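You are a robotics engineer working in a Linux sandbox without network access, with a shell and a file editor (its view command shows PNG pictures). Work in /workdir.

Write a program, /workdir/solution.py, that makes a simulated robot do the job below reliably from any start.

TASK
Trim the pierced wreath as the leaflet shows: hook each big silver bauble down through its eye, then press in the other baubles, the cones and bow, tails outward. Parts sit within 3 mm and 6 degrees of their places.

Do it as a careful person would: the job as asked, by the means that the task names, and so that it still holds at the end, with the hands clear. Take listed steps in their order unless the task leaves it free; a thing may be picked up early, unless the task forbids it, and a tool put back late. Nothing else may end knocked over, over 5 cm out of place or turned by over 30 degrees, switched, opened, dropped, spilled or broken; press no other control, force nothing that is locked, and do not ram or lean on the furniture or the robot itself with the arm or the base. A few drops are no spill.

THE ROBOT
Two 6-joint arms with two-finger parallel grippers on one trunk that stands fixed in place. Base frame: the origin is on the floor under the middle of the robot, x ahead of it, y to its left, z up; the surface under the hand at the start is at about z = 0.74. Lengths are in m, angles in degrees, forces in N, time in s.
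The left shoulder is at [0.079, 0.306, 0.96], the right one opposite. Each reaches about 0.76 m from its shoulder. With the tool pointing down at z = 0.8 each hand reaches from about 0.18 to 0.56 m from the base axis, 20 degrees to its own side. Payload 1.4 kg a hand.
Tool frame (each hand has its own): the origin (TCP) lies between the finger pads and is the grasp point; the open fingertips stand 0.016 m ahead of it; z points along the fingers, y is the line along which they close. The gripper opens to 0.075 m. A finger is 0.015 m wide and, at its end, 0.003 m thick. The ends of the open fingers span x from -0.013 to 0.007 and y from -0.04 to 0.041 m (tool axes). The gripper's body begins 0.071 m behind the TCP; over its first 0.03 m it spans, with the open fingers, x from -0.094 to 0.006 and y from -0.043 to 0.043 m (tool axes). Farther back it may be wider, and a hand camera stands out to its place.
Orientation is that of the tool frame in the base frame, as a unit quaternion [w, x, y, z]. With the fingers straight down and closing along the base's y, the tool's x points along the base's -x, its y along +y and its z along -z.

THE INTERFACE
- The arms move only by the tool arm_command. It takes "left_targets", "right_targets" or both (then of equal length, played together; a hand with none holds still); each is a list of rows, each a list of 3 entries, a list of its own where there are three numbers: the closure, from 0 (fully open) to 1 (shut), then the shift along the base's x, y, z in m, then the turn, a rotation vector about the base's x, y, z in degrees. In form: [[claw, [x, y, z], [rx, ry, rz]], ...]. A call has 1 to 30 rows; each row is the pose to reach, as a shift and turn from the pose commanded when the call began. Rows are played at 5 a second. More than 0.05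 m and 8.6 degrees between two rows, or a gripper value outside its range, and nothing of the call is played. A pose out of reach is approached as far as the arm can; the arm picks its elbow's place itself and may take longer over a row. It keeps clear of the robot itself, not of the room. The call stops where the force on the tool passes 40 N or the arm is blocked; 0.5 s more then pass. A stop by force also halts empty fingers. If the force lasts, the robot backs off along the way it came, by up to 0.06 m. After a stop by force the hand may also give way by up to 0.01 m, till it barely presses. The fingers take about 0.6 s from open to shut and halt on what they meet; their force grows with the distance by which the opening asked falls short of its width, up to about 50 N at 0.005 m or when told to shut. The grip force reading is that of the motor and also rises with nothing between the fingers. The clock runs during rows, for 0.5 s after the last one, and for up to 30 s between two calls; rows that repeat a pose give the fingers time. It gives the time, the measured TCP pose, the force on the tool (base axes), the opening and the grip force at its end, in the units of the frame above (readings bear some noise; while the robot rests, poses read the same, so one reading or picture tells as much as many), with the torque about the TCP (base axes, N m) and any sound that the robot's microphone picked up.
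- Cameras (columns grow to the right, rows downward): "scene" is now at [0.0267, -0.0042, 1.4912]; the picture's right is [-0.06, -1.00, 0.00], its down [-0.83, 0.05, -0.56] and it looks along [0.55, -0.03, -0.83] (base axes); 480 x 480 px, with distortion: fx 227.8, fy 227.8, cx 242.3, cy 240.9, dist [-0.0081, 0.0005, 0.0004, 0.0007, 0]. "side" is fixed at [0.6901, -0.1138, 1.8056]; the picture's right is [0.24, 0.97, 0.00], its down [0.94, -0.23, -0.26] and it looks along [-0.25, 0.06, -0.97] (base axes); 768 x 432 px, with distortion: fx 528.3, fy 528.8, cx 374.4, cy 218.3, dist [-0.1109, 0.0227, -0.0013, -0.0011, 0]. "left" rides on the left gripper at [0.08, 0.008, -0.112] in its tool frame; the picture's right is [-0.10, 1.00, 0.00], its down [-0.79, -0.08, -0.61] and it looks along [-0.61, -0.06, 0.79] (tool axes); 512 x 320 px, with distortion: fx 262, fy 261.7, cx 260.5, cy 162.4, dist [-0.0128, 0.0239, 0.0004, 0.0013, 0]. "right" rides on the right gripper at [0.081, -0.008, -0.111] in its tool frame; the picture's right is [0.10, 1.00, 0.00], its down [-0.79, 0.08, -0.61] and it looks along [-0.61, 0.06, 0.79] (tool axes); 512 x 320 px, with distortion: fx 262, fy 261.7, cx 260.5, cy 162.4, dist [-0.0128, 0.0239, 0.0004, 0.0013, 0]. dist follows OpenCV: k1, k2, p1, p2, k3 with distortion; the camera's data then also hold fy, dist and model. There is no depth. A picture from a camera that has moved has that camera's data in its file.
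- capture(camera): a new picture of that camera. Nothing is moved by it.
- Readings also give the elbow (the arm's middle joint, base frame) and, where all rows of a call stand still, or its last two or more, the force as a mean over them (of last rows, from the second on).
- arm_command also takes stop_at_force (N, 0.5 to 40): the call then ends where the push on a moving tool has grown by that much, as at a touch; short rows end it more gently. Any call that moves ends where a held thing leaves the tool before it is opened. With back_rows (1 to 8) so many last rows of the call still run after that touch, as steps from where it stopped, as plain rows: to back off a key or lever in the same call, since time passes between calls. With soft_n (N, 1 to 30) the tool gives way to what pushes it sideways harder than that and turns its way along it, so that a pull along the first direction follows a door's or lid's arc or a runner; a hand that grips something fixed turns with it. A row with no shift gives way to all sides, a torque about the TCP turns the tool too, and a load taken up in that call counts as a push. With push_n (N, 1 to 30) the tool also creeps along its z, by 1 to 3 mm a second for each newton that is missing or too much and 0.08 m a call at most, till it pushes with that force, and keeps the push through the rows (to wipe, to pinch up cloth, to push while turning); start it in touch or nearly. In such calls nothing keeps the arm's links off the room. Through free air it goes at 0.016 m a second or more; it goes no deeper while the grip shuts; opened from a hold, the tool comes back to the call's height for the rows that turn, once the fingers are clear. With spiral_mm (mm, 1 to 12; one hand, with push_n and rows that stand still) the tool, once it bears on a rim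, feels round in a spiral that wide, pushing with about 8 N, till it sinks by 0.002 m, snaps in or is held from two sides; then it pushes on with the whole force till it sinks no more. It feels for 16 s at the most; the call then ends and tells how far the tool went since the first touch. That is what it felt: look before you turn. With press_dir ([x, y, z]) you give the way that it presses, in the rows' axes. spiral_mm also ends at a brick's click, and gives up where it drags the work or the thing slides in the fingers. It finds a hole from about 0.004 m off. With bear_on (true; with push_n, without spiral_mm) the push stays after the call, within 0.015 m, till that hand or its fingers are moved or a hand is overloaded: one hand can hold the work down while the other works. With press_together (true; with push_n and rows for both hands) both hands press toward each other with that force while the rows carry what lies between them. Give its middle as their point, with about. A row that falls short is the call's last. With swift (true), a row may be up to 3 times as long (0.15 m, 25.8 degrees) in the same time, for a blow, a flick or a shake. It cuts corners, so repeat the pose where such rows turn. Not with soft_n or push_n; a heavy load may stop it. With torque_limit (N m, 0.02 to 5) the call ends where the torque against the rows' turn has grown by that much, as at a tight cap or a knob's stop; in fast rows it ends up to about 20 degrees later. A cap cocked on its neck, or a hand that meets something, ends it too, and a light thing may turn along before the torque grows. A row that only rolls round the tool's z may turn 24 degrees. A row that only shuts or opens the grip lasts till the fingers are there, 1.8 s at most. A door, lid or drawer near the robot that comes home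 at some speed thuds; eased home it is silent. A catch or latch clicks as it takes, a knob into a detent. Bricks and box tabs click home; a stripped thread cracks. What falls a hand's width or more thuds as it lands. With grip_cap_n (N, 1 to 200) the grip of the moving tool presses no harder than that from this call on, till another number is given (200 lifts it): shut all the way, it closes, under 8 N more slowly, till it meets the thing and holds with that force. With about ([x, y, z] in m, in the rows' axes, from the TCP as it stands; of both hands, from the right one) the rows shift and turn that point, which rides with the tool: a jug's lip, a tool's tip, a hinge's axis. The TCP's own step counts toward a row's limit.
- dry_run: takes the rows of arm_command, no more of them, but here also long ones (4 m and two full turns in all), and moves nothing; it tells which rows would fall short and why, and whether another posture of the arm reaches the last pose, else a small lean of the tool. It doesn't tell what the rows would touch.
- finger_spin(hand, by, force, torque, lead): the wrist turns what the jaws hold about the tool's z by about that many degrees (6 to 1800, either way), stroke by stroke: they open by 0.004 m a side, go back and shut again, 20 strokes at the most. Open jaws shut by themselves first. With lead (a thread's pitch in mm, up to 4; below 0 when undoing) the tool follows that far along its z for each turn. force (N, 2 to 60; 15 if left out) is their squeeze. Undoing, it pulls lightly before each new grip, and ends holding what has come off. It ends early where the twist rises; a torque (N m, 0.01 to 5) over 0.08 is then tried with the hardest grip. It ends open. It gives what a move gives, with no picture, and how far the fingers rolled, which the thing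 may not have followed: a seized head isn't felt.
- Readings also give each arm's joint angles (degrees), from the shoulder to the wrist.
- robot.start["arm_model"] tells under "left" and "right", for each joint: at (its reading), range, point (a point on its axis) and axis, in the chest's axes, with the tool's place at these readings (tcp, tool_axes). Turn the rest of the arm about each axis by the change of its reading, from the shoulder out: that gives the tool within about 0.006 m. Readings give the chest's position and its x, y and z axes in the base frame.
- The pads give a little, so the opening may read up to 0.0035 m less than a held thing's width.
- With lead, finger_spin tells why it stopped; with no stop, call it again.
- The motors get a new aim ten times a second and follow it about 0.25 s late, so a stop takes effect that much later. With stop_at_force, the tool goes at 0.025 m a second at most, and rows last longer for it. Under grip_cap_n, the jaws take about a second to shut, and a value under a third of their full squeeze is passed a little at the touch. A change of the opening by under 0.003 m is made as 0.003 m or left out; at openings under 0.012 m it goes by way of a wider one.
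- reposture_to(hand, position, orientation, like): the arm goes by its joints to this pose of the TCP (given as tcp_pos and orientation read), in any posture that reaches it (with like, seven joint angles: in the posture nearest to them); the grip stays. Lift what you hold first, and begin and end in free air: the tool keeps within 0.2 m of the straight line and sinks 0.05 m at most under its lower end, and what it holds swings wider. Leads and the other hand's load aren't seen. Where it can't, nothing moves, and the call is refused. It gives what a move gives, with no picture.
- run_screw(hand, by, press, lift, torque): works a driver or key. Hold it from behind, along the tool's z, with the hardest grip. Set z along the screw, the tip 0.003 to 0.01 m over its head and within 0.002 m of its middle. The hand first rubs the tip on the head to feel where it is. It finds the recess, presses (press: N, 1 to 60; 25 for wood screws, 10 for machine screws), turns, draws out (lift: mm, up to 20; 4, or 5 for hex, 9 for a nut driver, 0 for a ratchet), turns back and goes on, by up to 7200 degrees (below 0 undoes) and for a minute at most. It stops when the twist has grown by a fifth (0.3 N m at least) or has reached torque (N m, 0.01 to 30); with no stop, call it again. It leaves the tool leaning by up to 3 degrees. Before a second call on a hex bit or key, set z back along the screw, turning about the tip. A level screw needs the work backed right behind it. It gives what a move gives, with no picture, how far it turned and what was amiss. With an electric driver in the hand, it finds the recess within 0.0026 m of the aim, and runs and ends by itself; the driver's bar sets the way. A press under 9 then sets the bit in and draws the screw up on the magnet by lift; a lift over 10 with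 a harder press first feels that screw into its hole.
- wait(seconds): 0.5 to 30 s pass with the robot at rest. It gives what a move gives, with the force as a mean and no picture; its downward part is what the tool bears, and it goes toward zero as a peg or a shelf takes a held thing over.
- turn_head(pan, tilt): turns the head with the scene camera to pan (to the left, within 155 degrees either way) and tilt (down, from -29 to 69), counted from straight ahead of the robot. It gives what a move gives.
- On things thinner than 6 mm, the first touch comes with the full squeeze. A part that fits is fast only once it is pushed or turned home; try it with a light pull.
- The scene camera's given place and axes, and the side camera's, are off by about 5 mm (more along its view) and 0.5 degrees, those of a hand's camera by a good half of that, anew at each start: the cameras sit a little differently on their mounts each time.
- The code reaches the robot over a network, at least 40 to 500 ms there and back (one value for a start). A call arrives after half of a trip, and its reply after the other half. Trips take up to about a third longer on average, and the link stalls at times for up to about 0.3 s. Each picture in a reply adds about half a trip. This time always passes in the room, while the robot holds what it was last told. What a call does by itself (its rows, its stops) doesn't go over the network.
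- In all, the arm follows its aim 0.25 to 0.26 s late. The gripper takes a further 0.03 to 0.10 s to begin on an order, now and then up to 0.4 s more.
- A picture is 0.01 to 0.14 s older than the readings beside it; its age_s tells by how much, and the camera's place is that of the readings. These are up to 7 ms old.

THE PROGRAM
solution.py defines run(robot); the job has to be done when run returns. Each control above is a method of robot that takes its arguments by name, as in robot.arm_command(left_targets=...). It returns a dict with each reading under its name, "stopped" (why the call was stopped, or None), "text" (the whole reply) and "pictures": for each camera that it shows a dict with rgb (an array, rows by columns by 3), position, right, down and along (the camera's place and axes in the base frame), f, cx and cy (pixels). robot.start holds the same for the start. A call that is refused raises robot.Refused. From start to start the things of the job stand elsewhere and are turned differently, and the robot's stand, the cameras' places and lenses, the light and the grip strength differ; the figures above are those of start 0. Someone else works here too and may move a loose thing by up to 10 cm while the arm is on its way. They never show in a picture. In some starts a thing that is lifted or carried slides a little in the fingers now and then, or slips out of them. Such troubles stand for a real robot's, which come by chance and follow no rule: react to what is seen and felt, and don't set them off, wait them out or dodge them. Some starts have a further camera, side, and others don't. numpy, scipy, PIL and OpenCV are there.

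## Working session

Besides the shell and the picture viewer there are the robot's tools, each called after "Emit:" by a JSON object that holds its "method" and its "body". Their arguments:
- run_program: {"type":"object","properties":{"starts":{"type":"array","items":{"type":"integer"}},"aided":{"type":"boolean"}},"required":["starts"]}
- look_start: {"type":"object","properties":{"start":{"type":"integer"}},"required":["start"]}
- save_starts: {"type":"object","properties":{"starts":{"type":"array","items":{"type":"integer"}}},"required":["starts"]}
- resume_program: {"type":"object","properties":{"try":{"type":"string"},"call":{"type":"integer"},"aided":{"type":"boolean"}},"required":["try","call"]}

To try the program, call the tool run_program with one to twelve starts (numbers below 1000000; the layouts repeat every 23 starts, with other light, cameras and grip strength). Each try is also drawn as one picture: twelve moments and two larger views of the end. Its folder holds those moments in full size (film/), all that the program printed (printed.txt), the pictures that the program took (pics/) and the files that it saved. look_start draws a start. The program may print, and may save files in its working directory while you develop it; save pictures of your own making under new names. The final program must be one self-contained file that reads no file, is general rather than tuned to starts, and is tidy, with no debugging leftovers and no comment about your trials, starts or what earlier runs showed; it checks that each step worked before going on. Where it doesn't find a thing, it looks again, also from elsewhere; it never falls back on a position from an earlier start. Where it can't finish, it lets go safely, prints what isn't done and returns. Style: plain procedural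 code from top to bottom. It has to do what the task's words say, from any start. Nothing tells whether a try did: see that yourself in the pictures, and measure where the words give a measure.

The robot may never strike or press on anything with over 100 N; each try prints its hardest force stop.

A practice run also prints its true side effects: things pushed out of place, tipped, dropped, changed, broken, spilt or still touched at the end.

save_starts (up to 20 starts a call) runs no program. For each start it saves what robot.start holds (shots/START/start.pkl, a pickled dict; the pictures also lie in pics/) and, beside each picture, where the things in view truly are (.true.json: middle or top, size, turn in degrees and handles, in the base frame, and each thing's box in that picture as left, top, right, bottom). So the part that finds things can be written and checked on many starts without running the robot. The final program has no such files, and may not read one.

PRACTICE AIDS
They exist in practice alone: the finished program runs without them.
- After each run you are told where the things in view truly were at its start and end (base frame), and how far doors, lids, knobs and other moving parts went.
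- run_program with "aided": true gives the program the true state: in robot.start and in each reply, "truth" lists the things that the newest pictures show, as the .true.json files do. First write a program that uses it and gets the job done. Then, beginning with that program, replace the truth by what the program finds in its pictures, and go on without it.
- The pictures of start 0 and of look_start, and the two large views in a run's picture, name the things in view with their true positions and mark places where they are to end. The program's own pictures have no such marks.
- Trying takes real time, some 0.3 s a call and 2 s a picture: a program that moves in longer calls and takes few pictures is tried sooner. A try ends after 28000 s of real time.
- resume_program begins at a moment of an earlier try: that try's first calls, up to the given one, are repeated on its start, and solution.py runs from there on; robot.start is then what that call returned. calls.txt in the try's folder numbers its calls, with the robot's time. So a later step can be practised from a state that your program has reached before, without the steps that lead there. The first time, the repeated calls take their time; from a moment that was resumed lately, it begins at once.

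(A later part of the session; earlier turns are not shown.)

```bash
cd /workdir && cat src/i_carry.py src/f_find.py
```

```text
# ---------------------------------------------------------------- taking and putting

GRIP_FORCE = 35


def take(part, leg):
    """Grip a part as planned and lift it."""
    arm = leg.arm
    goal = part.pose @ leg.grip
    hover = joints_for(arm, shifted(goal, APPROACH * way_out(goal)))
    make_way(arm, hover)
    set_fingers(arm, leg.width + 2 * PLAY)
    travel(arm, hover)
    view = look(arm)
    fit = fit_part(part, [view], part.pose, spring([1.2 * MM, 1.2 * MM, 0.4 * MM], 0.7 * DEG), (6, 4, 3, 2))
    print("  before the grip", difference(fit.pose, part.pose) * np.repeat([1e3, 1 / DEG], 3), fit.met, fit.expected)  #D
    if fit.met.sum() < 0.35 * fit.expected.sum():
        raise Trouble(f"the {part.kind} part has moved")
    part.pose = settled(part.shape, fit.pose)
    goal = part.pose @ leg.grip
    ready = short_of(arm, goal, PINCH, 0.022 * way_out(goal))
    glide(arm, ready, PINCH, 0.008)
    steer(arm, ready, PINCH, 1.5 * MM, 5 * MM)
    low = (placed(goal, hand_spheres(leg.width))[:, 2].min() - support(part.pose[None, :3, 3])[0][0]) < 2 * MM
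    near = on_arc(arm, goal, PINCH, 2.5 * MM) if low else goal
    glide(arm, near)
    steer(arm, near, PINCH, MM, 2 * MM)
    if low:
        sink(arm, goal, PINCH)
    dev_show(arm, "at grip %s" % (miss_at(arm, goal, PINCH) * np.repeat([1e3, 1 / DEG], 3)))  #D
    set_fingers(arm, 0, grip_cap_n=GRIP_FORCE)
    off = difference(inverse(tool_of(arm)) @ part.pose, inverse(leg.grip))
    part.holder, part.width, part.place = arm, leg.width, None
    part.in_hand = nudged(inverse(leg.grip), off * [1, 0, not low, 0, 1, 0])
    dev_show(arm, "closed on %.1f" % (leg.width * 1e3))  #D
    check_grip(part)
    glide(arm, shifted(tool_of(arm), 0.04 * UP), PINCH, 0.007)
    check_grip(part)


def check_grip(part):
    arm = part.holder
    if not max(part.width - 0.006, 0.0015) < arm.gap < part.width + 0.004:
        part.pose, part.holder = tool_of(arm) @ part.in_hand, None
        raise Trouble(f"the {part.kind} part is not in the hand as it should be")


def register(view):
    """Set a view's pose right by the wreath in it; gives the correction, or None if the wreath is not made out."""
    camera, _, share = fit_wreath(view, inverse(world.wreath) @ view.pose, (5, 3, 2, 2), (0.4 * MM, 0.06 * DEG))
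    correction = world.wreath @ camera @ inverse(view.pose)
    print("  register", view.arm.name, "%.2f" % share, difference(inverse(correction) @ world.wreath, world.wreath) * np.repeat([1e3, 1 / DEG], 3))  #D
    if share < 0.45:
        return None
    view.pose = world.wreath @ camera
    return correction


def watch(part):
    """A picture of a held part from the other hand, across the sight of the holder's own camera."""
    holder, arm = part.holder, other_arm(part.holder)
    T = tool_of(holder) @ part.in_hand
    marks = carry(T, np.linspace(part.shape.marks[0], [0, 0, 0], 5))
    q, cameras = standpoints(arm, marks[1], 0.16, 0.42, 68 * DEG)
    sights, own = unit(marks[1] - cameras[:, :3, 3]), unit(marks[1] - holder.view.pose[:3, 3])
    merit = 4 * norm(np.cross(sights, own)) + 2 * norm(sights[:, :2]) - norm(marks[1] - cameras[:, :3, 3]) / 0.07
    best = safe_ones(arm, q, merit, 100)
    hand = placed(tool_of(holder), hand_spheres(holder.gap) + [0, 0, 0, 0.004])
    covers = np.vstack([hand, placed(T, part.shape.spheres[part.shape.spheres[:, 3] > 0.01])] + part_spheres())
    shown = [in_sight(eye, marks[:3], covers).mean() + 0.5 * in_sight(eye, marks[3:], hand).mean() for eye in cameras[best, :3, 3]]
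    return look_from_best(arm, q[best], merit[best] + 6 * np.array(shown))


def measure_in_hand(part, on_wreath):
    """See from both hands how a part sits in the fingers; gives the correction from the arm's frame to the wreath's."""
    arm, correction = part.holder, np.eye(4)
    views = [look(arm)]
    if on_wreath and (correction := register(views[0])) is None:
        raise Trouble("the wreath has moved")
    try:
        views.append(watch(part))
        if not on_wreath or register(views[1]) is None:
            views[1].pose = correction @ views[1].pose
    except Trouble as trouble:
        print(trouble)
    tool = correction @ tool_of(arm)
    T, R = tool @ part.in_hand, np.kron(np.eye(2), tool[:3, :3])
    free = 8 * DEG if part.kind in ("red", "gold") else 2 * DEG
    fit = fit_part(part, views, T, R @ spring([1.5 * MM, 0.4 * MM, 1.5 * MM], [free, 5 * DEG, free]) @ R.T)
    print("  in hand", difference(inverse(tool) @ fit.pose, part.in_hand) * np.repeat([1e3, 1 / DEG], 3), fit.met, fit.expected, dev_truth(part))  #D
    telling = part.shape.importance == 1
    if fit.met[telling].sum() < 0.5 * fit.expected[telling].sum() or share_met(fit) < 0.45:
        part.pose = fit.pose
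        other = fit_any_way(part, views, fit.pose[:3, 3])
        print("  any way", difference(inverse(tool) @ other.pose, part.in_hand) * np.repeat([1e3, 1 / DEG], 3), other.met, other.expected)  #D
        if other.met @ part.shape.importance > fit.met @ part.shape.importance + 10:
            fit = other
    part.in_hand, part.views = inverse(tool) @ fit.pose, views
    dev_mark("hand", part, fit.pose)  #D
    return correction


def depth_of(part, rest):
    """How far a part at rest reaches into the wreath."""
    spheres = placed(rest, part.shape.spheres)
    over_wreath = abs(norm(rest[:2, 3] - world.wreath[:2, 3]) - HOLE_CIRCLE) < 0.025
    return max(WREATH_TOP - (spheres[:, 2] - spheres[:, 3]).min(), 0) * over_wreath


def spun_to_suit(part, rest):
    """A resting pose of a round part, spun about its axis so that the hand turns least."""
    if part.kind in ("red", "gold", "cone"):
        R = rest[:3, :3].T @ (tool_of(part.holder) @ part.in_hand)[:3, :3]
        return rest @ turn(2, np.arctan2(R[1, 0] - R[0, 1], R[0, 0] + R[1, 1]))
    return rest


def lower(part, rest, correction):
    """Bring a held part down to its rest; tells whether it went in."""
    arm, depth = part.holder, depth_of(part, rest)
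    goal = inverse(correction) @ rest @ inverse(part.in_hand)
    tip = carry(part.in_hand, part.shape.marks[:1] * (part.kind != "silver"))[0]
    loose = part.kind == "silver" or not depth
    mouth = goal if loose else shifted(goal, (depth - MM) * UP)
    above = on_arc(arm, mouth, tip, 4.5 * MM)
    ready = short_of(arm, above, tip, 0.008 * UP)
    glide(arm, ready, tip)
    steer(arm, ready, tip, 1.5 * MM, 4 * MM)
    glide(arm, above, tip)
    steer(arm, above, tip)
    dev_show(arm, "above %s" % (miss_at(arm, above, tip) * np.repeat([1e3, 1 / DEG], 3)))  #D
    stays = sink(arm, shifted(mouth, -3 * MM * UP * (not loose)), tip)
    dev_show(arm, "sunk %s stays %.1f" % (miss_at(arm, mouth, tip) * np.repeat([1e3, 1 / DEG], 3), stays * 1e3))  #D
    if loose:
        bear(arm, -3 * UP * (depth > 0), tip)
        dev_show(arm, "bears %s" % (miss_at(arm, goal, tip) * np.repeat([1e3, 1 / DEG], 3)))  #D
        return -miss_at(arm, goal, tip)[2] < 3 * MM
    for force in (2, 4, 7):
        if stays < 1.5 * MM:
            glide(arm, shifted(tool_of(arm), miss_at(arm, goal, tip)[2] * UP), tip, 0.003)
        bear(arm, -force * UP, tip)
        dev_show(arm, "bears %.1f %s" % (force, miss_at(arm, goal, tip) * np.repeat([1e3, 1 / DEG], 3)))  #D
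        stays = -miss_at(arm, mouth, tip)[2] + 3 * MM
        if -miss_at(arm, goal, tip)[2] < 0.45 * depth:
            return True
    return False


def press(arm, point):
    """Press down harder and harder till something snaps home."""
    for force in (8, 14, 20, 26, 32):
        if "snap" not in world.heard:
            bear(arm, -force * UP, point)
            dev_show(arm, "press %d" % force)  #D
    relax(arm)
    return "snap" in world.heard


def let_go(part):
    arm = part.holder
    relax(arm)
    part.pose, part.holder = tool_of(arm) @ part.in_hand, None
    set_fingers(arm, arm.gap + 2 * RELEASE + 0.002)
    start = tool_of(arm)
    glide(arm, short_of(arm, start, PINCH, 0.022 * way_out(start)))
    glide(arm, shifted(start, APPROACH * way_out(start)), PINCH, 0.008)


def put(part, leg, place):
    """Carry a held part to its next rest and leave it there; tells whether it is home."""
    arm = part.holder
    for _ in range(4):
        depth = depth_of(part, leg.rest)
        hover = joints_for(arm, shifted(leg.rest, (depth + 0.016) * UP) @ inverse(part.in_hand))
        make_way(arm, hover)
        travel(arm, hover)
        check_grip(part)
        before = part.in_hand
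        correction = measure_in_hand(part, depth > 0)
        leg.rest = spun_to_suit(part, leg.rest)
        if norm(difference(inverse(correction) @ leg.rest, tool_of(arm) @ part.in_hand)[3:]) < 5 * DEG:
            break
        leg = plan(part, place) or leg
    world.heard = ""
    if not lower(part, leg.rest, correction):
        relax(arm)
        glide(arm, shifted(tool_of(arm), 0.016 * UP))
        raise Trouble(f"the {part.kind} part does not go in")
    home = leg.home and (part.kind == "silver" or press(arm, carry(part.in_hand, part.shape.marks[:1])[0]))
    print("  left at", difference(correction @ tool_of(arm) @ part.in_hand, leg.rest) * np.repeat([1e3, 1 / DEG], 3))  #D
    let_go(part)
    part.pose = leg.rest
    return home


# ---------------------------------------------------------------- finding the parts

def blob_rays(shape, view):
    """Rays through the spots in a picture that look most like the shape."""
    likeness = cue(view, shape.materials[0])
    size = shape.core * view.focal[0] / (view.pose[2, 3] - TABLE) * 0.45
    blobs = cv2.GaussianBlur(likeness, (0, 0), size) - 0.8 * cv2.GaussianBlur(likeness, (0, 0), 2 * size)
    peaks = np.argwhere((blobs == cv2.dilate(blobs, np.ones((9, 9)))) & (blobs > 0.06))
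    peaks = peaks[np.argsort(-blobs[tuple(peaks.T)])[:8]]
    return rays(view, peaks[:, ::-1]) if len(peaks) else np.zeros((0, 3))


def likely_centres(shape, views):
    """Distinct points over the table at which the views agree on a blob like the shape, and their votes."""
    heights, centres = TABLE + shape.core / 2 + np.arange(0, 0.045, 0.004), []
    for view in views:
        sight = blob_rays(shape, view)
        sight = sight[sight[:, 2] < -0.3]
        centres += list((view.pose[:3, 3] + sight * (heights[:, None, None] - view.pose[2, 3]) / sight[:, 2:]).reshape(-1, 3))
    centres = np.array(centres).reshape(-1, 3)
    centres = centres[(np.abs(centres - world.wreath[:3, 3]) < [0.36, 0.58, 1]).all(1)]
    centres = centres[distance_to_room(centres, []) > shape.core / 3 - 0.004]
    merit, chosen = votes(shape, views, centres), []
    for i in np.argsort(-merit):
        if merit[i] > 0.08 and (norm(centres[chosen, :2] - centres[i, :2]) > shape.core + 0.012).all():
            chosen.append(i)
    return centres[chosen], merit[chosen]


def best_views(views, centre, count=4):
    """The nearest views that show a point."""
    views = [view for view in views if seen(view, centre[None])[0]
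             and unhidden(view.pose[:3, 3], centre[None] + 0.01 * UP)[0]]
    return sorted(views, key=lambda view: norm(view.pose[:3, 3] - centre))[:count]


def new_part(kind, T):
    return Record(kind=kind, shape=SHAPES[kind], pose=T, holder=None, in_hand=None, views=[], place=None, failures=0)


def share_met(fit):
    """How much of a part's outline was found where the fit has it."""
    return fit.met.sum() / (fit.expected.sum() + 20)


def missing(kind):
    return sum(place == kind for place, _ in PLACES) - sum(part.kind == kind for part in world.parts)


def is_new(part):
    return all(norm(part.pose[:3, 3] - other.pose[:3, 3]) > 0.4 * (part.shape.core + other.shape.core) + 0.008
               for other in world.parts if other is not part and not other.holder)


def find_parts(views):
    """Add the missing parts that the views show clearly; gives those that they only hint at, likeliest first."""
    doubtful = []
    for kind in ("red", "gold", "bow", "silver", "cone", "hook"):
        found = []
        for centre, vote in zip(*likely_centres(SHAPES[kind], views)) if missing(kind) else ():
            part = new_part(kind, pose(centre))
            if len(found) < missing(kind) + 4 and is_new(part) and (near := best_views(views, centre)):
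                fit = search_part(part, near, centre)
                part.pose = fit.pose
                found.append((share_met(fit) + vote / 2, part))
        for merit, part in sorted(found, key=lambda pair: -pair[0]):
            print("  candidate", kind, part.pose[:3, 3] * 1e3, "%.2f" % merit, missing(kind), is_new(part))  #D
            if missing(kind) and is_new(part):
                (world.parts if merit > CLEAR.get(kind, 0.9) else doubtful).append(part)
    return doubtful


CLEAR = {"silver": 1.02, "hook": 0.85}


def look_closely(part):
    """A picture of a part from near by and from a side from which it has not been seen yet."""
    centre, shape, choices = part.pose[:3, 3], part.shape, []
    marks = carry(part.pose, np.vstack([shape.marks * 0.9, [0, 0, 0]])) + 0.004 * UP
    own, others = placed(part.pose, shape.spheres[shape.spheres[:, 3] > 0.01]), part_spheres(part)
    for arm in world.arms.values():
        q, cameras = standpoints(arm, centre, 0.12 + 3 * shape.core, 0.4, 55 * DEG)
        eyes = cameras[:, :3, 3]
        merit = -norm(eyes - centre) / 0.05 - 1.5 * is_parked(arm)
        if part.views:
            earlier = unit(np.array([view.pose[:3, 3] for view in part.views]) - centre)
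            merit += 4 * np.minimum(norm(unit(eyes - centre)[:, None] - earlier).min(1), 0.6)
        best = safe_ones(arm, q, merit, 60)
        shown = [(unhidden(eye, marks, others) & in_sight(eye, marks, own)).mean() for eye in eyes[best]]
        if len(best):
            choices.append((arm, q[best], merit[best] + 4 * np.array(shown)))
    for arm, q, merit in sorted(choices, key=lambda choice: -choice[2].max()):
        try:
            make_way(arm, q[merit.argmax()])
            part.views = part.views[-3:] + [look_from_best(arm, q, merit)]
            return
        except Trouble as trouble:
            print(trouble)
    raise Trouble(f"the {part.kind} part cannot be looked at")


def settled(shape, T):
    """A fitted pose laid exactly on the table or a board, where it nearly is so."""
    if shape.kind == "hook" and abs(T[2, 1]) > np.cos(12 * DEG):
        T = nudged(T, np.r_[0, 0, 0, np.cross(T[:3, 1] * np.sign(T[2, 1]), UP)])
    spheres = placed(T, shape.spheres)
    gap = (spheres[:, 2] - spheres[:, 3]).min() - support(T[None, :3, 3])[0][0]
    return shifted(T, -gap * UP) if abs(gap) < 2.5 * MM else T


def examine(part):
    """Look at a part till its pose is certain; tells whether it is there at all."""
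    part.views = []
    look_closely(part)
    for count in range(2, 6):
        look_closely(part)
        fit = search_part(part, part.views, part.pose[:3, 3])
        telling = fit.met[part.shape.importance == 1].sum()
        print("  examine", part.kind, fit.pose[:3, 3] * 1e3, "z", fit.pose[:3, 2], fit.met, fit.expected, dev_truth(part))  #D
        if share_met(fit) < 0.45:
            if count > 2:
                return False
            continue
        part.pose = settled(part.shape, fit.pose)
        if part.kind in ("red", "gold") and telling < 12 and fit.pose[2, 3] > BOARD_TOP + 0.015 and count > 2:
            part.pose = pose(fit.pose[:3, 3])
            break
        if share_met(fit) > 0.6 and telling >= 20 and telling > 0.5 * fit.expected[part.shape.importance == 1].sum():
            break
    return share_met(fit) >= 0.45


def check_neighbours(part):
    """Make sure in the close pictures of a part that the loose parts around it are still where they were."""
    for other in list(world.parts):
        if other is not part and other.place is None and not other.holder and norm(other.pose[:3, 3] - part.pose[:3, 3]) < 0.15:
            fit = fit_part(other, part.views, other.pose, spring(0.002, 0.05), (5, 3, 2))
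            if len(fit.matches) > 1 and share_met(fit) > 0.6:
                other.pose = fit.pose
            elif fit.expected.sum() > 100 and share_met(fit) < 0.25:
                print("  neighbour gone", other.kind, other.pose[:3, 3], fit.met, fit.expected)  #D
                forget(other)
    find_parts(part.views)


def forget(part):
    world.parts = [other for other in world.parts if other is not part]


def search_table(arms):
    """Survey the table on the given arms' sides, find the boards and then all parts that are missing."""
    views = []
    for arm in world.arms.values():
        park(arm)
    overview = look()
    for arm in arms:
        own = survey(arm)
        find_board(arm.name, overview, own)
        views += own
        park(arm)
    world.floor = TABLE
    for part in find_parts(views):
        if missing(part.kind) and is_new(part) and examine(part) and is_new(part):
            world.parts.append(part)
```

```bash
cd /workdir && cat src/b_wreath.py
```

```text
# ---------------------------------------------------------------- pictures

def project(view, points, T=None):
    """Pixels of points as seen by the view's camera, or by that camera at the pose T."""
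    local = carry(inverse(view.pose if T is None else T), points)
    depth = np.maximum(local[..., 2], 0.005)
    x, y = np.clip(local[..., 0] / depth, -2, 2), np.clip(local[..., 1] / depth, -2, 2)
    k1, k2, p1, p2 = view.dist[:4]
    r2 = x * x + y * y
    radial = 1 + r2 * (k1 + r2 * k2)
    bent = np.stack([x * radial + 2 * p1 * x * y + p2 * (r2 + 2 * x * x),
                     y * radial + 2 * p2 * x * y + p1 * (r2 + 2 * y * y)], -1)
    return bent * view.focal + view.centre


def rays(view, pixels):
    K = np.array([[view.focal[0], 0, view.centre[0]], [0, view.focal[1], view.centre[1]], [0, 0, 1]])
    flat = cv2.undistortPoints(np.array(pixels, float).reshape(-1, 1, 2), K, view.dist)[:, 0]
    return unit(np.c_[flat, np.ones(len(flat))] @ view.pose[:3, :3].T)


def sample(image, pixels):
    grid = pixels.astype(np.float32).reshape(len(pixels), -1, 2)
    values = cv2.remap(image, grid, None, cv2.INTER_LINEAR, borderMode=cv2.BORDER_REPLICATE)
    return values.reshape(pixels.shape[:-1] + image.shape[2:])


BODY_PIECES = [np.array(list(itertools.product(*spans))) for spans in (((-0.08, -0.008), (-0.036, 0.036), (-0.2, -0.08)),
                                                                       ((0, 0.106), (-0.025, 0.025), (-0.14, -0.1)))]


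def gripper_pieces(gap):
    """The gripper as convex sets of corners in the tool frame."""
    finger = FINGER_POINTS[:, :3] + [0, gap / 2, 0]
    halves = [finger[finger[:, 2] > -0.032], finger[finger[:, 2] < -0.03]]
    slide = np.array(list(itertools.product((-0.098, 0.012), (-0.045, 0.045), (-0.085, -0.055))))
    return halves + [half * [1, -1, 1] for half in halves] + [slide]


def blot(view, pieces, grow):
    mask = np.zeros(view.rgb.shape[:2], np.uint8)
    for corners in pieces:
        cv2.fillConvexPoly(mask, cv2.convexHull(np.round(project(view, corners)).astype(np.int32)), 1)
    return cv2.dilate(mask, np.ones((2 * grow + 1, 2 * grow + 1), np.uint8))


def make_view(picture, arm=None):
    view = Record(rgb=picture["rgb"].astype(np.float32) + 12, dist=np.array(picture.get("dist", np.zeros(5)), float),
                  focal=np.array([picture["f"], picture.get("fy", picture["f"])]),
                  centre=np.array([picture["cx"], picture["cy"]]), arm=arm, cues={})
    view.free = np.pad(np.ones(np.array(view.rgb.shape[:2]) - 6, np.float32), 3)
    if arm is None:
        axes = np.stack([picture["right"], picture["down"], picture["along"]], 1)
        view.pose = pose(picture["position"], Rotation.from_matrix(axes).as_matrix())
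    else:
        view.q, view.lean, view.tool = arm.q, arm.lean, tool_of(arm)
        view.pose, view.rgb = view.tool @ mount(arm), view.rgb * arm.gains
        view.free *= 1 - blot(view, [carry(view.tool, piece) for piece in gripper_pieces(arm.gap)], 4)
        other = other_arm(arm)
        pieces = [carry(tool_of(other), piece) for piece in gripper_pieces(other.gap) + BODY_PIECES]
        view.free *= 1 - blot(view, [piece for piece in pieces if carry(inverse(view.pose), piece)[:, 2].min() > 0.02], 2)
        arm.view = view
    return view


def look(arm=None):
    """A new picture from an arm's camera, or from the head."""
    name = arm.name if arm else "scene"
    return make_view(world.robot.capture(camera=name)["pictures"][name], arm)


def in_sight(eye, points, spheres):
    """Whether no sphere stands between the eye and each point."""
    if not len(spheres):
        return np.ones(points.shape[:-1], bool)
    sight, offsets = points - eye, spheres[:, :3] - eye
    along = unit(sight) @ offsets.T
    aside = (offsets ** 2).sum(1) - along ** 2
    return ~((aside < spheres[:, 3] ** 2) & (along > 0) & (along < norm(sight)[..., None])).any(-1)


def seen(view, points, T=None):
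    return sample(view.free, project(view, points, T)[:, None])[:, 0] > 0.99


def table_map(view, T, low, high, cell):
    """The picture laid flat on the xy-plane of the frame T, and where it shows that plane."""
    x, y = np.meshgrid(np.arange(low[0], high[0], cell), np.arange(low[1], high[1], cell), indexing="ij")
    pixels = project(view, carry(T, np.stack([x, y, 0 * x], -1)))
    return sample(view.rgb, pixels), sample(view.free, pixels) > 0.99


def standpoints(arm, target, near, far, slant=60 * DEG):
    """Joint angles and camera poses from which the target shows above the fingers."""
    count = 4000
    lean = np.arccos(random.uniform(np.cos(slant), 1, count))
    sight = turn(2, random.uniform(-np.pi, np.pi, count)) @ turn(1, np.pi - lean)
    squint = turn(0, -random.uniform(13, 23, count) * DEG) @ turn(1, random.uniform(-22, 22, count) * DEG)
    cameras = sight @ turn(2, random.uniform(-np.pi, np.pi, count)) @ squint
    cameras[:, :3, 3] = target - sight[:, :3, 2] * random.uniform(near, far, count)[:, None]
    q = joints_for(arm, cameras @ inverse(mount(arm)))
    reached = joint_room(q) > 4 * DEG
    return q[reached], cameras[reached]


def safe_ones(arm, q, merit, count, room=0.015):
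    """The indices of about count of the best joint angles at which the arm has room."""
    order, found = np.argsort(-merit), []
    for first in range(0, len(q), 40):
        if len(found) < count:
            batch = order[first:first + 40]
            found += list(batch[room_at(arm, q[batch]) > room])
    return np.array(found, int)


def look_from_best(arm, q, merit, room=0.015):
    """Go to the best of the given joint angles that is safe, and take a picture."""
    merit = merit - 0.15 * norm((q - arm.q) * [1.5, 1.5, 1, 0.6, 0.6, 0.4])
    for i in safe_ones(arm, q, merit, 8, room)[:8]:
        try:
            travel(arm, q[i])
            return look(arm)
        except Trouble as trouble:
            print(trouble)
    raise Trouble(f"the {arm.name} arm has no place to look from")


# ---------------------------------------------------------------- the wreath

# The leaflet's plan: each place's kind and its angle on the circle of holes, the bow at the bottom.
PLACES = [("silver", -28.48), ("silver", -151.51), ("silver", 82.46), ("hook", -9.3), ("hook", -170.84),
          ("hook", 101.79), ("red", 54.95), ("red", -56), ("red", -124), ("gold", 12.43), ("gold", 167.5),
          ("gold", 123.54), ("cone", 33.58), ("cone", 145.46), ("bow", -90)]
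HOLE_CIRCLE, OUTER_RIM, INNER_RIM, RIM_ROUNDING, CHAMFER = 0.112, 0.1369, 0.0869, 0.0026, 0.0017
WREATH_COLOUR = np.array([170, 181, 123])
BORES = {"silver": 0.0178, "red": 0.0056, "gold": 0.0056, "cone": 0.0022, "bow": 0.0022, "hook": 0.0015}


def greenness(rgb):
    return np.log(rgb) @ np.array([-0.75, 1, -0.25], np.float32)


def ball_rims(eye, centres, radius):
    """Points around each ball that lie on its outline as seen from the eye."""
    sight = centres - eye
    across = unit(np.cross(sight, [0.8, 0.6, 0.01]))
    radius = radius / np.sqrt(1 - np.minimum(radius / norm(sight), 0.9) ** 2)
    axes = np.stack([across, np.cross(unit(sight), across)], 1) * radius[:, None, None]
    return centres[:, None] + polar(1, np.arange(32) * np.pi / 16)[:, :2] @ axes


def wreath_outline(eye):
    """Points on the edges of the wreath's top, holes and baubles, with tangents, weights and bores, in its frame."""
    edges = []
    for radius, side, count in ((OUTER_RIM, 1, 180), (INNER_RIM, -1, 120)):
        out = polar(1, np.arange(count) * 2 * np.pi / count)
        core = out * (radius - side * RIM_ROUNDING) - UP * RIM_ROUNDING
        slope = np.arctan2(-side * ((eye - core) * out).sum(1), (eye - core)[:, 2])
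        angle = np.where(slope > 0, np.pi / 2 - slope, 0.9)[:, None]
        edges.append((core + RIM_ROUNDING * (out * side * np.sin(angle) + UP * np.cos(angle)),
                      side * np.cross(UP, out), np.where(slope > 0.15, 1, 0.3), np.full(count, radius)))
    for kind, angle in PLACES:
        count, chamfer = {"silver": 32, "red": 16, "gold": 16}.get(kind, 8), CHAMFER * (kind != "silver")
        out = polar(1, np.arange(count) * 2 * np.pi / count)
        throat = polar(HOLE_CIRCLE, angle * DEG, -chamfer) + out * BORES[kind]
        covered = ((eye - throat) * out).sum(1) > (eye - throat)[:, 2]
        edges.append((throat + covered[:, None] * chamfer * (out + UP), np.cross(out, UP),
                      np.full(count, 1 if count > 8 else 0.7), np.full(count, BORES[kind])))
    for part in world.parts:
        if part.place is not None and part.shape.radius:
            centre = carry(inverse(world.wreath), part.pose[None, :3, 3])[0]
            rim = ball_rims(eye, centre[None], part.shape.radius)[0]
            edges.append((rim, np.cross(rim - centre, unit(eye - centre)) / part.shape.radius, np.full(32, 0.5), np.zeros(32)))
    return [np.concatenate(column) for column in zip(*edges)]


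def edge_profiles(image, pixels, normals, reach):
    """Colours just inside and outside of each pixel, as it slides by half pixels along its normal."""
    slide = np.arange(-reach - 2, reach + 2.01, 0.5)
    line = pixels[:, None] + normals[:, None] * slide[:, None]
    across = normals[:, None, ::-1] * [-0.7, 0.7]
    profile = (sample(image, line - across) + sample(image, line) + sample(image, line + across)) / 3
    smooth = (profile[:, :-3] + profile[:, 1:-2] + profile[:, 2:-1] + profile[:, 3:]) / 4
    return slide[4:-4], smooth[:, :-5], smooth[:, 5:], profile[:, 4:-4]


def strongest(slide, strength, merit):
    """Where along each profile the best peak of strength lies, how strong it is and its merit."""
    peak = np.zeros(strength.shape, bool)
    peak[:, 1:-1] = (strength[:, 1:-1] >= strength[:, 2:]) & (strength[:, 1:-1] >= strength[:, :-2])
    i, j = np.arange(len(peak)), np.clip((merit * peak).argmax(1), 1, len(slide) - 2)
    before, at, after = strength[i, j - 1], strength[i, j], strength[i, j + 1]
    between = np.clip((before - after) / np.minimum(before - 2 * at + after, -1e-6), -1, 1)
    return slide[j] + 0.25 * between, at, (merit * peak)[i, j]


SMALL_STEPS = np.vstack([np.zeros(6), np.eye(6) * 1e-5])


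def fit_wreath(view, camera, reaches, spread):
    """Refine the camera's pose in the wreath's frame; gives it, its information and the share of edges met."""
    prior, stiffness = camera, np.diag(np.repeat(spread, 3) ** -2.0)
    covers = placed(inverse(world.wreath), np.vstack(part_spheres() + [np.zeros((0, 4))])) + [0, 0, 0, 0.003]
    for held in world.parts:
        if held.holder:
            T = camera @ inverse(view.pose) @ tool_of(held.holder) @ held.in_hand
            covers = np.vstack([covers, placed(T, held.shape.spheres) + [0, 0, 0, 0.004]])
    for reach in reaches:
        points, tangents, weights, bores = wreath_outline(camera[:3, 3])
        use = seen(view, points, camera) & in_sight(camera[:3, 3], points * 0.99 + camera[:3, 3] * 0.01, covers)
        use &= (bores > 0.003) | (bores == 0) | (reach < 4)
        if use.sum() < 40:
            return camera, None, 0.0
        points, tangents, weights, bores = points[use], tangents[use], weights[use], bores[use]
        pixels = project(view, points, camera)
        normals = unit(project(view, points + tangents * 1e-4, camera) - pixels)[:, ::-1] * [-1, 1]
        slide, inside, outside, _ = edge_profiles(view.rgb, pixels, normals, reach)
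        step = (inside - outside) / inside.mean((1, 2), keepdims=True)
        strength = np.where(((bores > 0.05) | (bores == 0))[:, None], norm(step) / 1.7, step.mean(2))
        merit = np.minimum(strength, 0.3 + 0.1 * strength) * ((greenness(inside) > 0.06) | (bores == 0)[:, None])
        offset, strength, merit = strongest(slide, strength, merit * np.exp(-0.5 * (slide / reach) ** 2))
        found, trust = pixels + normals * offset[:, None], weights * np.minimum(strength / 0.2, 1) * (merit > 0.05)
        for _ in range(3):
            misses = ((project(view, points, nudged(camera, SMALL_STEPS)) - found) * normals).sum(-1)
            miss, J = misses[0], (misses[1:] - misses[0]).T / 1e-5
            weighted = J.T * trust / (1 + (4 * miss / reach) ** 2) / 0.5
            information = weighted @ J
            camera = nudged(camera, -np.linalg.solve(information + stiffness,
                                                     weighted @ miss + stiffness @ difference(camera, prior)))
    met = (merit > 0.05) & (np.abs(miss) < 0.8)
    shares = [np.average(met[group], weights=weights[group]) if group.sum() > 7 else 0.0
              for group in (bores > 0.05, bores < 0.05)]
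    return camera, information, min(shares)


def centre_on_green(view, camera, span):
    """Shift the camera in the wreath's frame till the green ring lies where it should."""
    cell, size = 0.003, 0.15
    colours, shown = table_map(view, view.pose @ inverse(camera), [-size - span] * 2, [size + span] * 2, cell)
    green, light = (greenness(colours) > 0.08) & shown, np.log(colours).mean(2)
    if green.sum() < 50:
        return camera
    green &= light > np.median(light[green]) - 0.35
    radius = np.hypot(*np.meshgrid(*[np.arange(-size, size, cell)] * 2))
    ring = np.where((radius > INNER_RIM) & (radius < OUTER_RIM), 1, -0.5 * ((radius > 0.07) & (radius < size)))
    match = cv2.matchTemplate(np.where(green, 1, -0.5 * shown).astype(np.float32), ring.astype(np.float32),
                              cv2.TM_CCORR)
    return shifted(camera, np.r_[span - cell * np.array(np.unravel_index(match.argmax(), match.shape)), 0])


def spins_of_holes(view, camera, span):
    """The camera turned about the wreath's axis so that dark spots lie on its holes, likeliest first."""
    angles = np.arange(0, 360, 0.5)
    pixels = project(view, polar(np.arange(0.095, 0.128, MM), angles[:, None] * DEG), camera)
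    colours = sample(view.rgb, pixels)
    light = np.log(colours).mean(2)
    shown = ((sample(view.free, pixels) > 0.99) & (greenness(colours) > 0.03)).mean(1) > 0.6
    dark = np.clip(np.percentile(light, 75, axis=1) - light[:, 12:21].mean(1), 0, 0.5) * shown
    pattern = np.zeros(len(angles))
    for kind, angle in PLACES:
        away = (angles - angle + 180) % 360 - 180
        bump = np.exp(-0.5 * (away / 1.6) ** 2) - 0.4 * np.exp(-0.5 * (away / 4) ** 2)
        pattern += {"silver": 0, "hook": 0.1, "cone": 0.4, "bow": 0.4}.get(kind, 1) * bump
    shifts = np.arange(-2 * span, 2 * span + 1)
    match = np.array([dark @ np.roll(pattern, shift) for shift in shifts])
    peaks = [i for i in np.argsort(-match) if match[i] == match[max(i - 6, 0):i + 7].max()]
    return [turn(2, -shifts[i] * 0.5 * DEG) @ camera for i in peaks[:4]]


def search_wreath(view, span):
    """The camera's pose in the wreath's frame where the wreath may lie up to span off and turned any way."""
    spread = (0.02, 3 * DEG)
    camera = centre_on_green(view, inverse(world.wreath) @ view.pose, span)
    camera = fit_wreath(view, camera, (14, 9, 6), spread)[0]
    return max((fit_wreath(view, spun, (6, 4, 3, 2, 2), spread) for spun in spins_of_holes(view, camera, 180)),
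               key=lambda fit: fit[2])


def levelled(T, height):
    return pose([*T[:2, 3], height]) @ turn(2, heading(T[:3, 0]))


def glance_at_wreath():
    """Find the wreath roughly in the head camera's picture."""
    if world.wreath is None:
        world.wreath = pose([0.45, 0, WREATH_TOP])
    for pan, tilt in ((0, 60), (15, 52), (-15, 66)):
        take_readings(world.robot.turn_head(pan=pan, tilt=tilt))
        view = look()
        camera = centre_on_green(view, inverse(world.wreath) @ view.pose, 0.3)
        T = levelled(view.pose @ inverse(camera), WREATH_TOP)
        colours, _ = table_map(view, T, (-0.15, -0.15), (0.15, 0.15), 0.005)
        if (greenness(colours) > 0.08).mean() > 0.22:
            world.wreath = T
            return view
    raise Trouble("the wreath is not to be seen")


# ---------------------------------------------------------------- calibration

WREATH_SPREAD = np.array([0.05, 0.05, 0.0003, 0.0005, 0.0005, 0.2])
READING_NOISE = np.repeat([0.35 * MM, 0.06 * DEG], 3)


def predicted_cameras(arm, q, lean, unknowns, wreath):
    """Camera poses in the wreath's frame for sets of unknowns: the arm's errors and a nudge of the wreath."""
    errors = unknowns[..., None, :-6]
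    return inverse(nudged(wreath, unknowns[..., None, -6:])) @ true_tool(arm, q, lean, errors) @ mount(arm, errors)


def solve_errors(views, wreath):
    """Fit both arms' errors and the wreath's pose to views of the wreath; gives each arm's covariance."""
    arms, size = list(world.arms.values()), len(ERROR_MEAN)
    mean, spread = np.r_[ERROR_MEAN, ERROR_MEAN, np.zeros(6)], np.r_[ERROR_SPREAD, ERROR_SPREAD, WREATH_SPREAD]
    x = np.r_[arms[0].errors, arms[1].errors, difference(world.wreath, wreath)]
    columns = {arm.name: np.r_[k * size:(k + 1) * size, 2 * size:2 * size + 6] for k, arm in enumerate(arms)}
    for rounds in range(6):
        normal, gradient = np.diag(spread ** -2), (x - mean) / spread ** 2
        for arm in arms:
            own, c = [view for view in views if view.arm is arm], columns[arm.name]
            if not own:
                continue
            q, lean, cameras, weights = (np.array([getattr(view, key) for view in own])
                                         for key in ("q", "lean", "camera", "weight"))
            trials = x[c] + np.vstack([np.zeros(len(c)), np.eye(len(c)) * 1e-6])
            misses = difference(predicted_cameras(arm, q, lean, trials, wreath), cameras)
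            J = np.moveaxis(misses[1:] - misses[0], 0, -1) / 1e-6
            if rounds > 1:
                weights = weights / (1 + np.einsum("ni,nij,nj->n", misses[0], weights, misses[0]) / 15)[:, None, None]
            normal[np.ix_(c, c)] += np.einsum("nia,nib->ab", J, weights @ J)
            gradient[c] += np.einsum("nia,nij,nj->a", J, weights, misses[0])
        x = x - np.linalg.solve(normal, gradient)
    for arm in arms:
        arm.errors = x[columns[arm.name][:size]]
    world.wreath = nudged(wreath, x[-6:])
    return {name: np.linalg.inv(normal)[np.ix_(c, c)] for name, c in columns.items()}


def sensitivity(arm, q):
    """The camera poses expected at the joint angles q, and how they change with the unknowns."""
    unknowns = np.r_[arm.errors, np.zeros(6)]
    trials = unknowns + np.vstack([np.zeros(len(unknowns)), np.eye(len(unknowns)) * 1e-6])
    cameras = predicted_cameras(arm, q, 0.0, trials, world.wreath)
    return cameras[0], np.moveaxis(difference(cameras[1:], cameras[0]), 0, -1) / 1e-6


def sight_wreath(arm, covariance, rough):
    """Look at the wreath from where it tells most about the arm's errors; None if it is not made out."""
    targets = carry(world.wreath, polar(0.03 if rough else 0.08, random.uniform(0, 2 * np.pi, 4000)))
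    near, far, slant = (0.3, 0.4, 40) if rough else (0.2, 0.32, 55)
    q, cameras = (column[:200] for column in standpoints(arm, targets, near, far, slant * DEG))
    J = sensitivity(arm, q)[1] / (2 * READING_NOISE[:, None])
    gain = np.linalg.slogdet(np.eye(6) + J @ covariance @ np.swapaxes(J, 1, 2))[1]
    ring = carry(world.wreath, polar(HOLE_CIRCLE, np.arange(0, 360, 10) * DEG))
    shown = np.array([seen(arm.view, ring, camera).mean() for camera in cameras])
    view = look_from_best(arm, q, gain * np.minimum(shown / (0.8 if rough else 0.55), 1) ** 3, 0.04 if rough else 0.02)
    view.camera, information, share = search_wreath(view, 0.06)
    if share < 0.5:
        return None
    view.weight = np.linalg.inv(2 * np.linalg.inv(information + np.eye(6)) + np.diag(READING_NOISE ** 2))
    return view


def surprise(view, covariance):
    expected, J = sensitivity(view.arm, view.q[None])
    miss = difference(view.camera, expected[0])
    return miss @ np.linalg.solve(J[0] @ covariance @ J[0].T + np.linalg.inv(view.weight), miss)


def balance_colours(arm, views):
    """Take the cast out of an arm's camera, by the colour in which it shows the wreath's top."""
    ring, colours = polar(0.097, np.arange(0, 360, 3) * DEG), []
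    for view in views:
        if view.arm is arm:
            colours += list(sample(view.rgb, project(view, ring, view.camera)[None])[0, seen(view, ring, view.camera)])
    arm.gains = (arm.gains * WREATH_COLOUR / np.median(colours, 0)).astype(np.float32)


def calibrate():
    """Learn the arms' errors from pictures of the wreath, which has to lie still meanwhile."""
    left, right = world.arms.values()
    left.errors, right.errors = ERROR_MEAN.copy(), ERROR_MEAN.copy()
    glance_at_wreath()
    views, guess = [], world.wreath
    covariances = solve_errors(views, guess)
    for arm, total in ((left, 11), (right, 23), (left, 24)):
        park(other_arm(arm))
        misses = 0
        while len(views) < total:
            view = sight_wreath(arm, covariances[arm.name], sum(v.arm is arm for v in views) < 3)
            if view and not views:
                guess = world.wreath = levelled(view.pose @ inverse(view.camera), WREATH_TOP)
            if view and surprise(view, covariances[arm.name]) < 80:
                views, misses = views + [view], 0
                covariances = solve_errors(views, guess)
            elif (misses := misses + 1) == 3:
                raise Trouble("the wreath is not where it was")
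    park(left)
    for arm in (left, right):
        balance_colours(arm, views)
    return views
```

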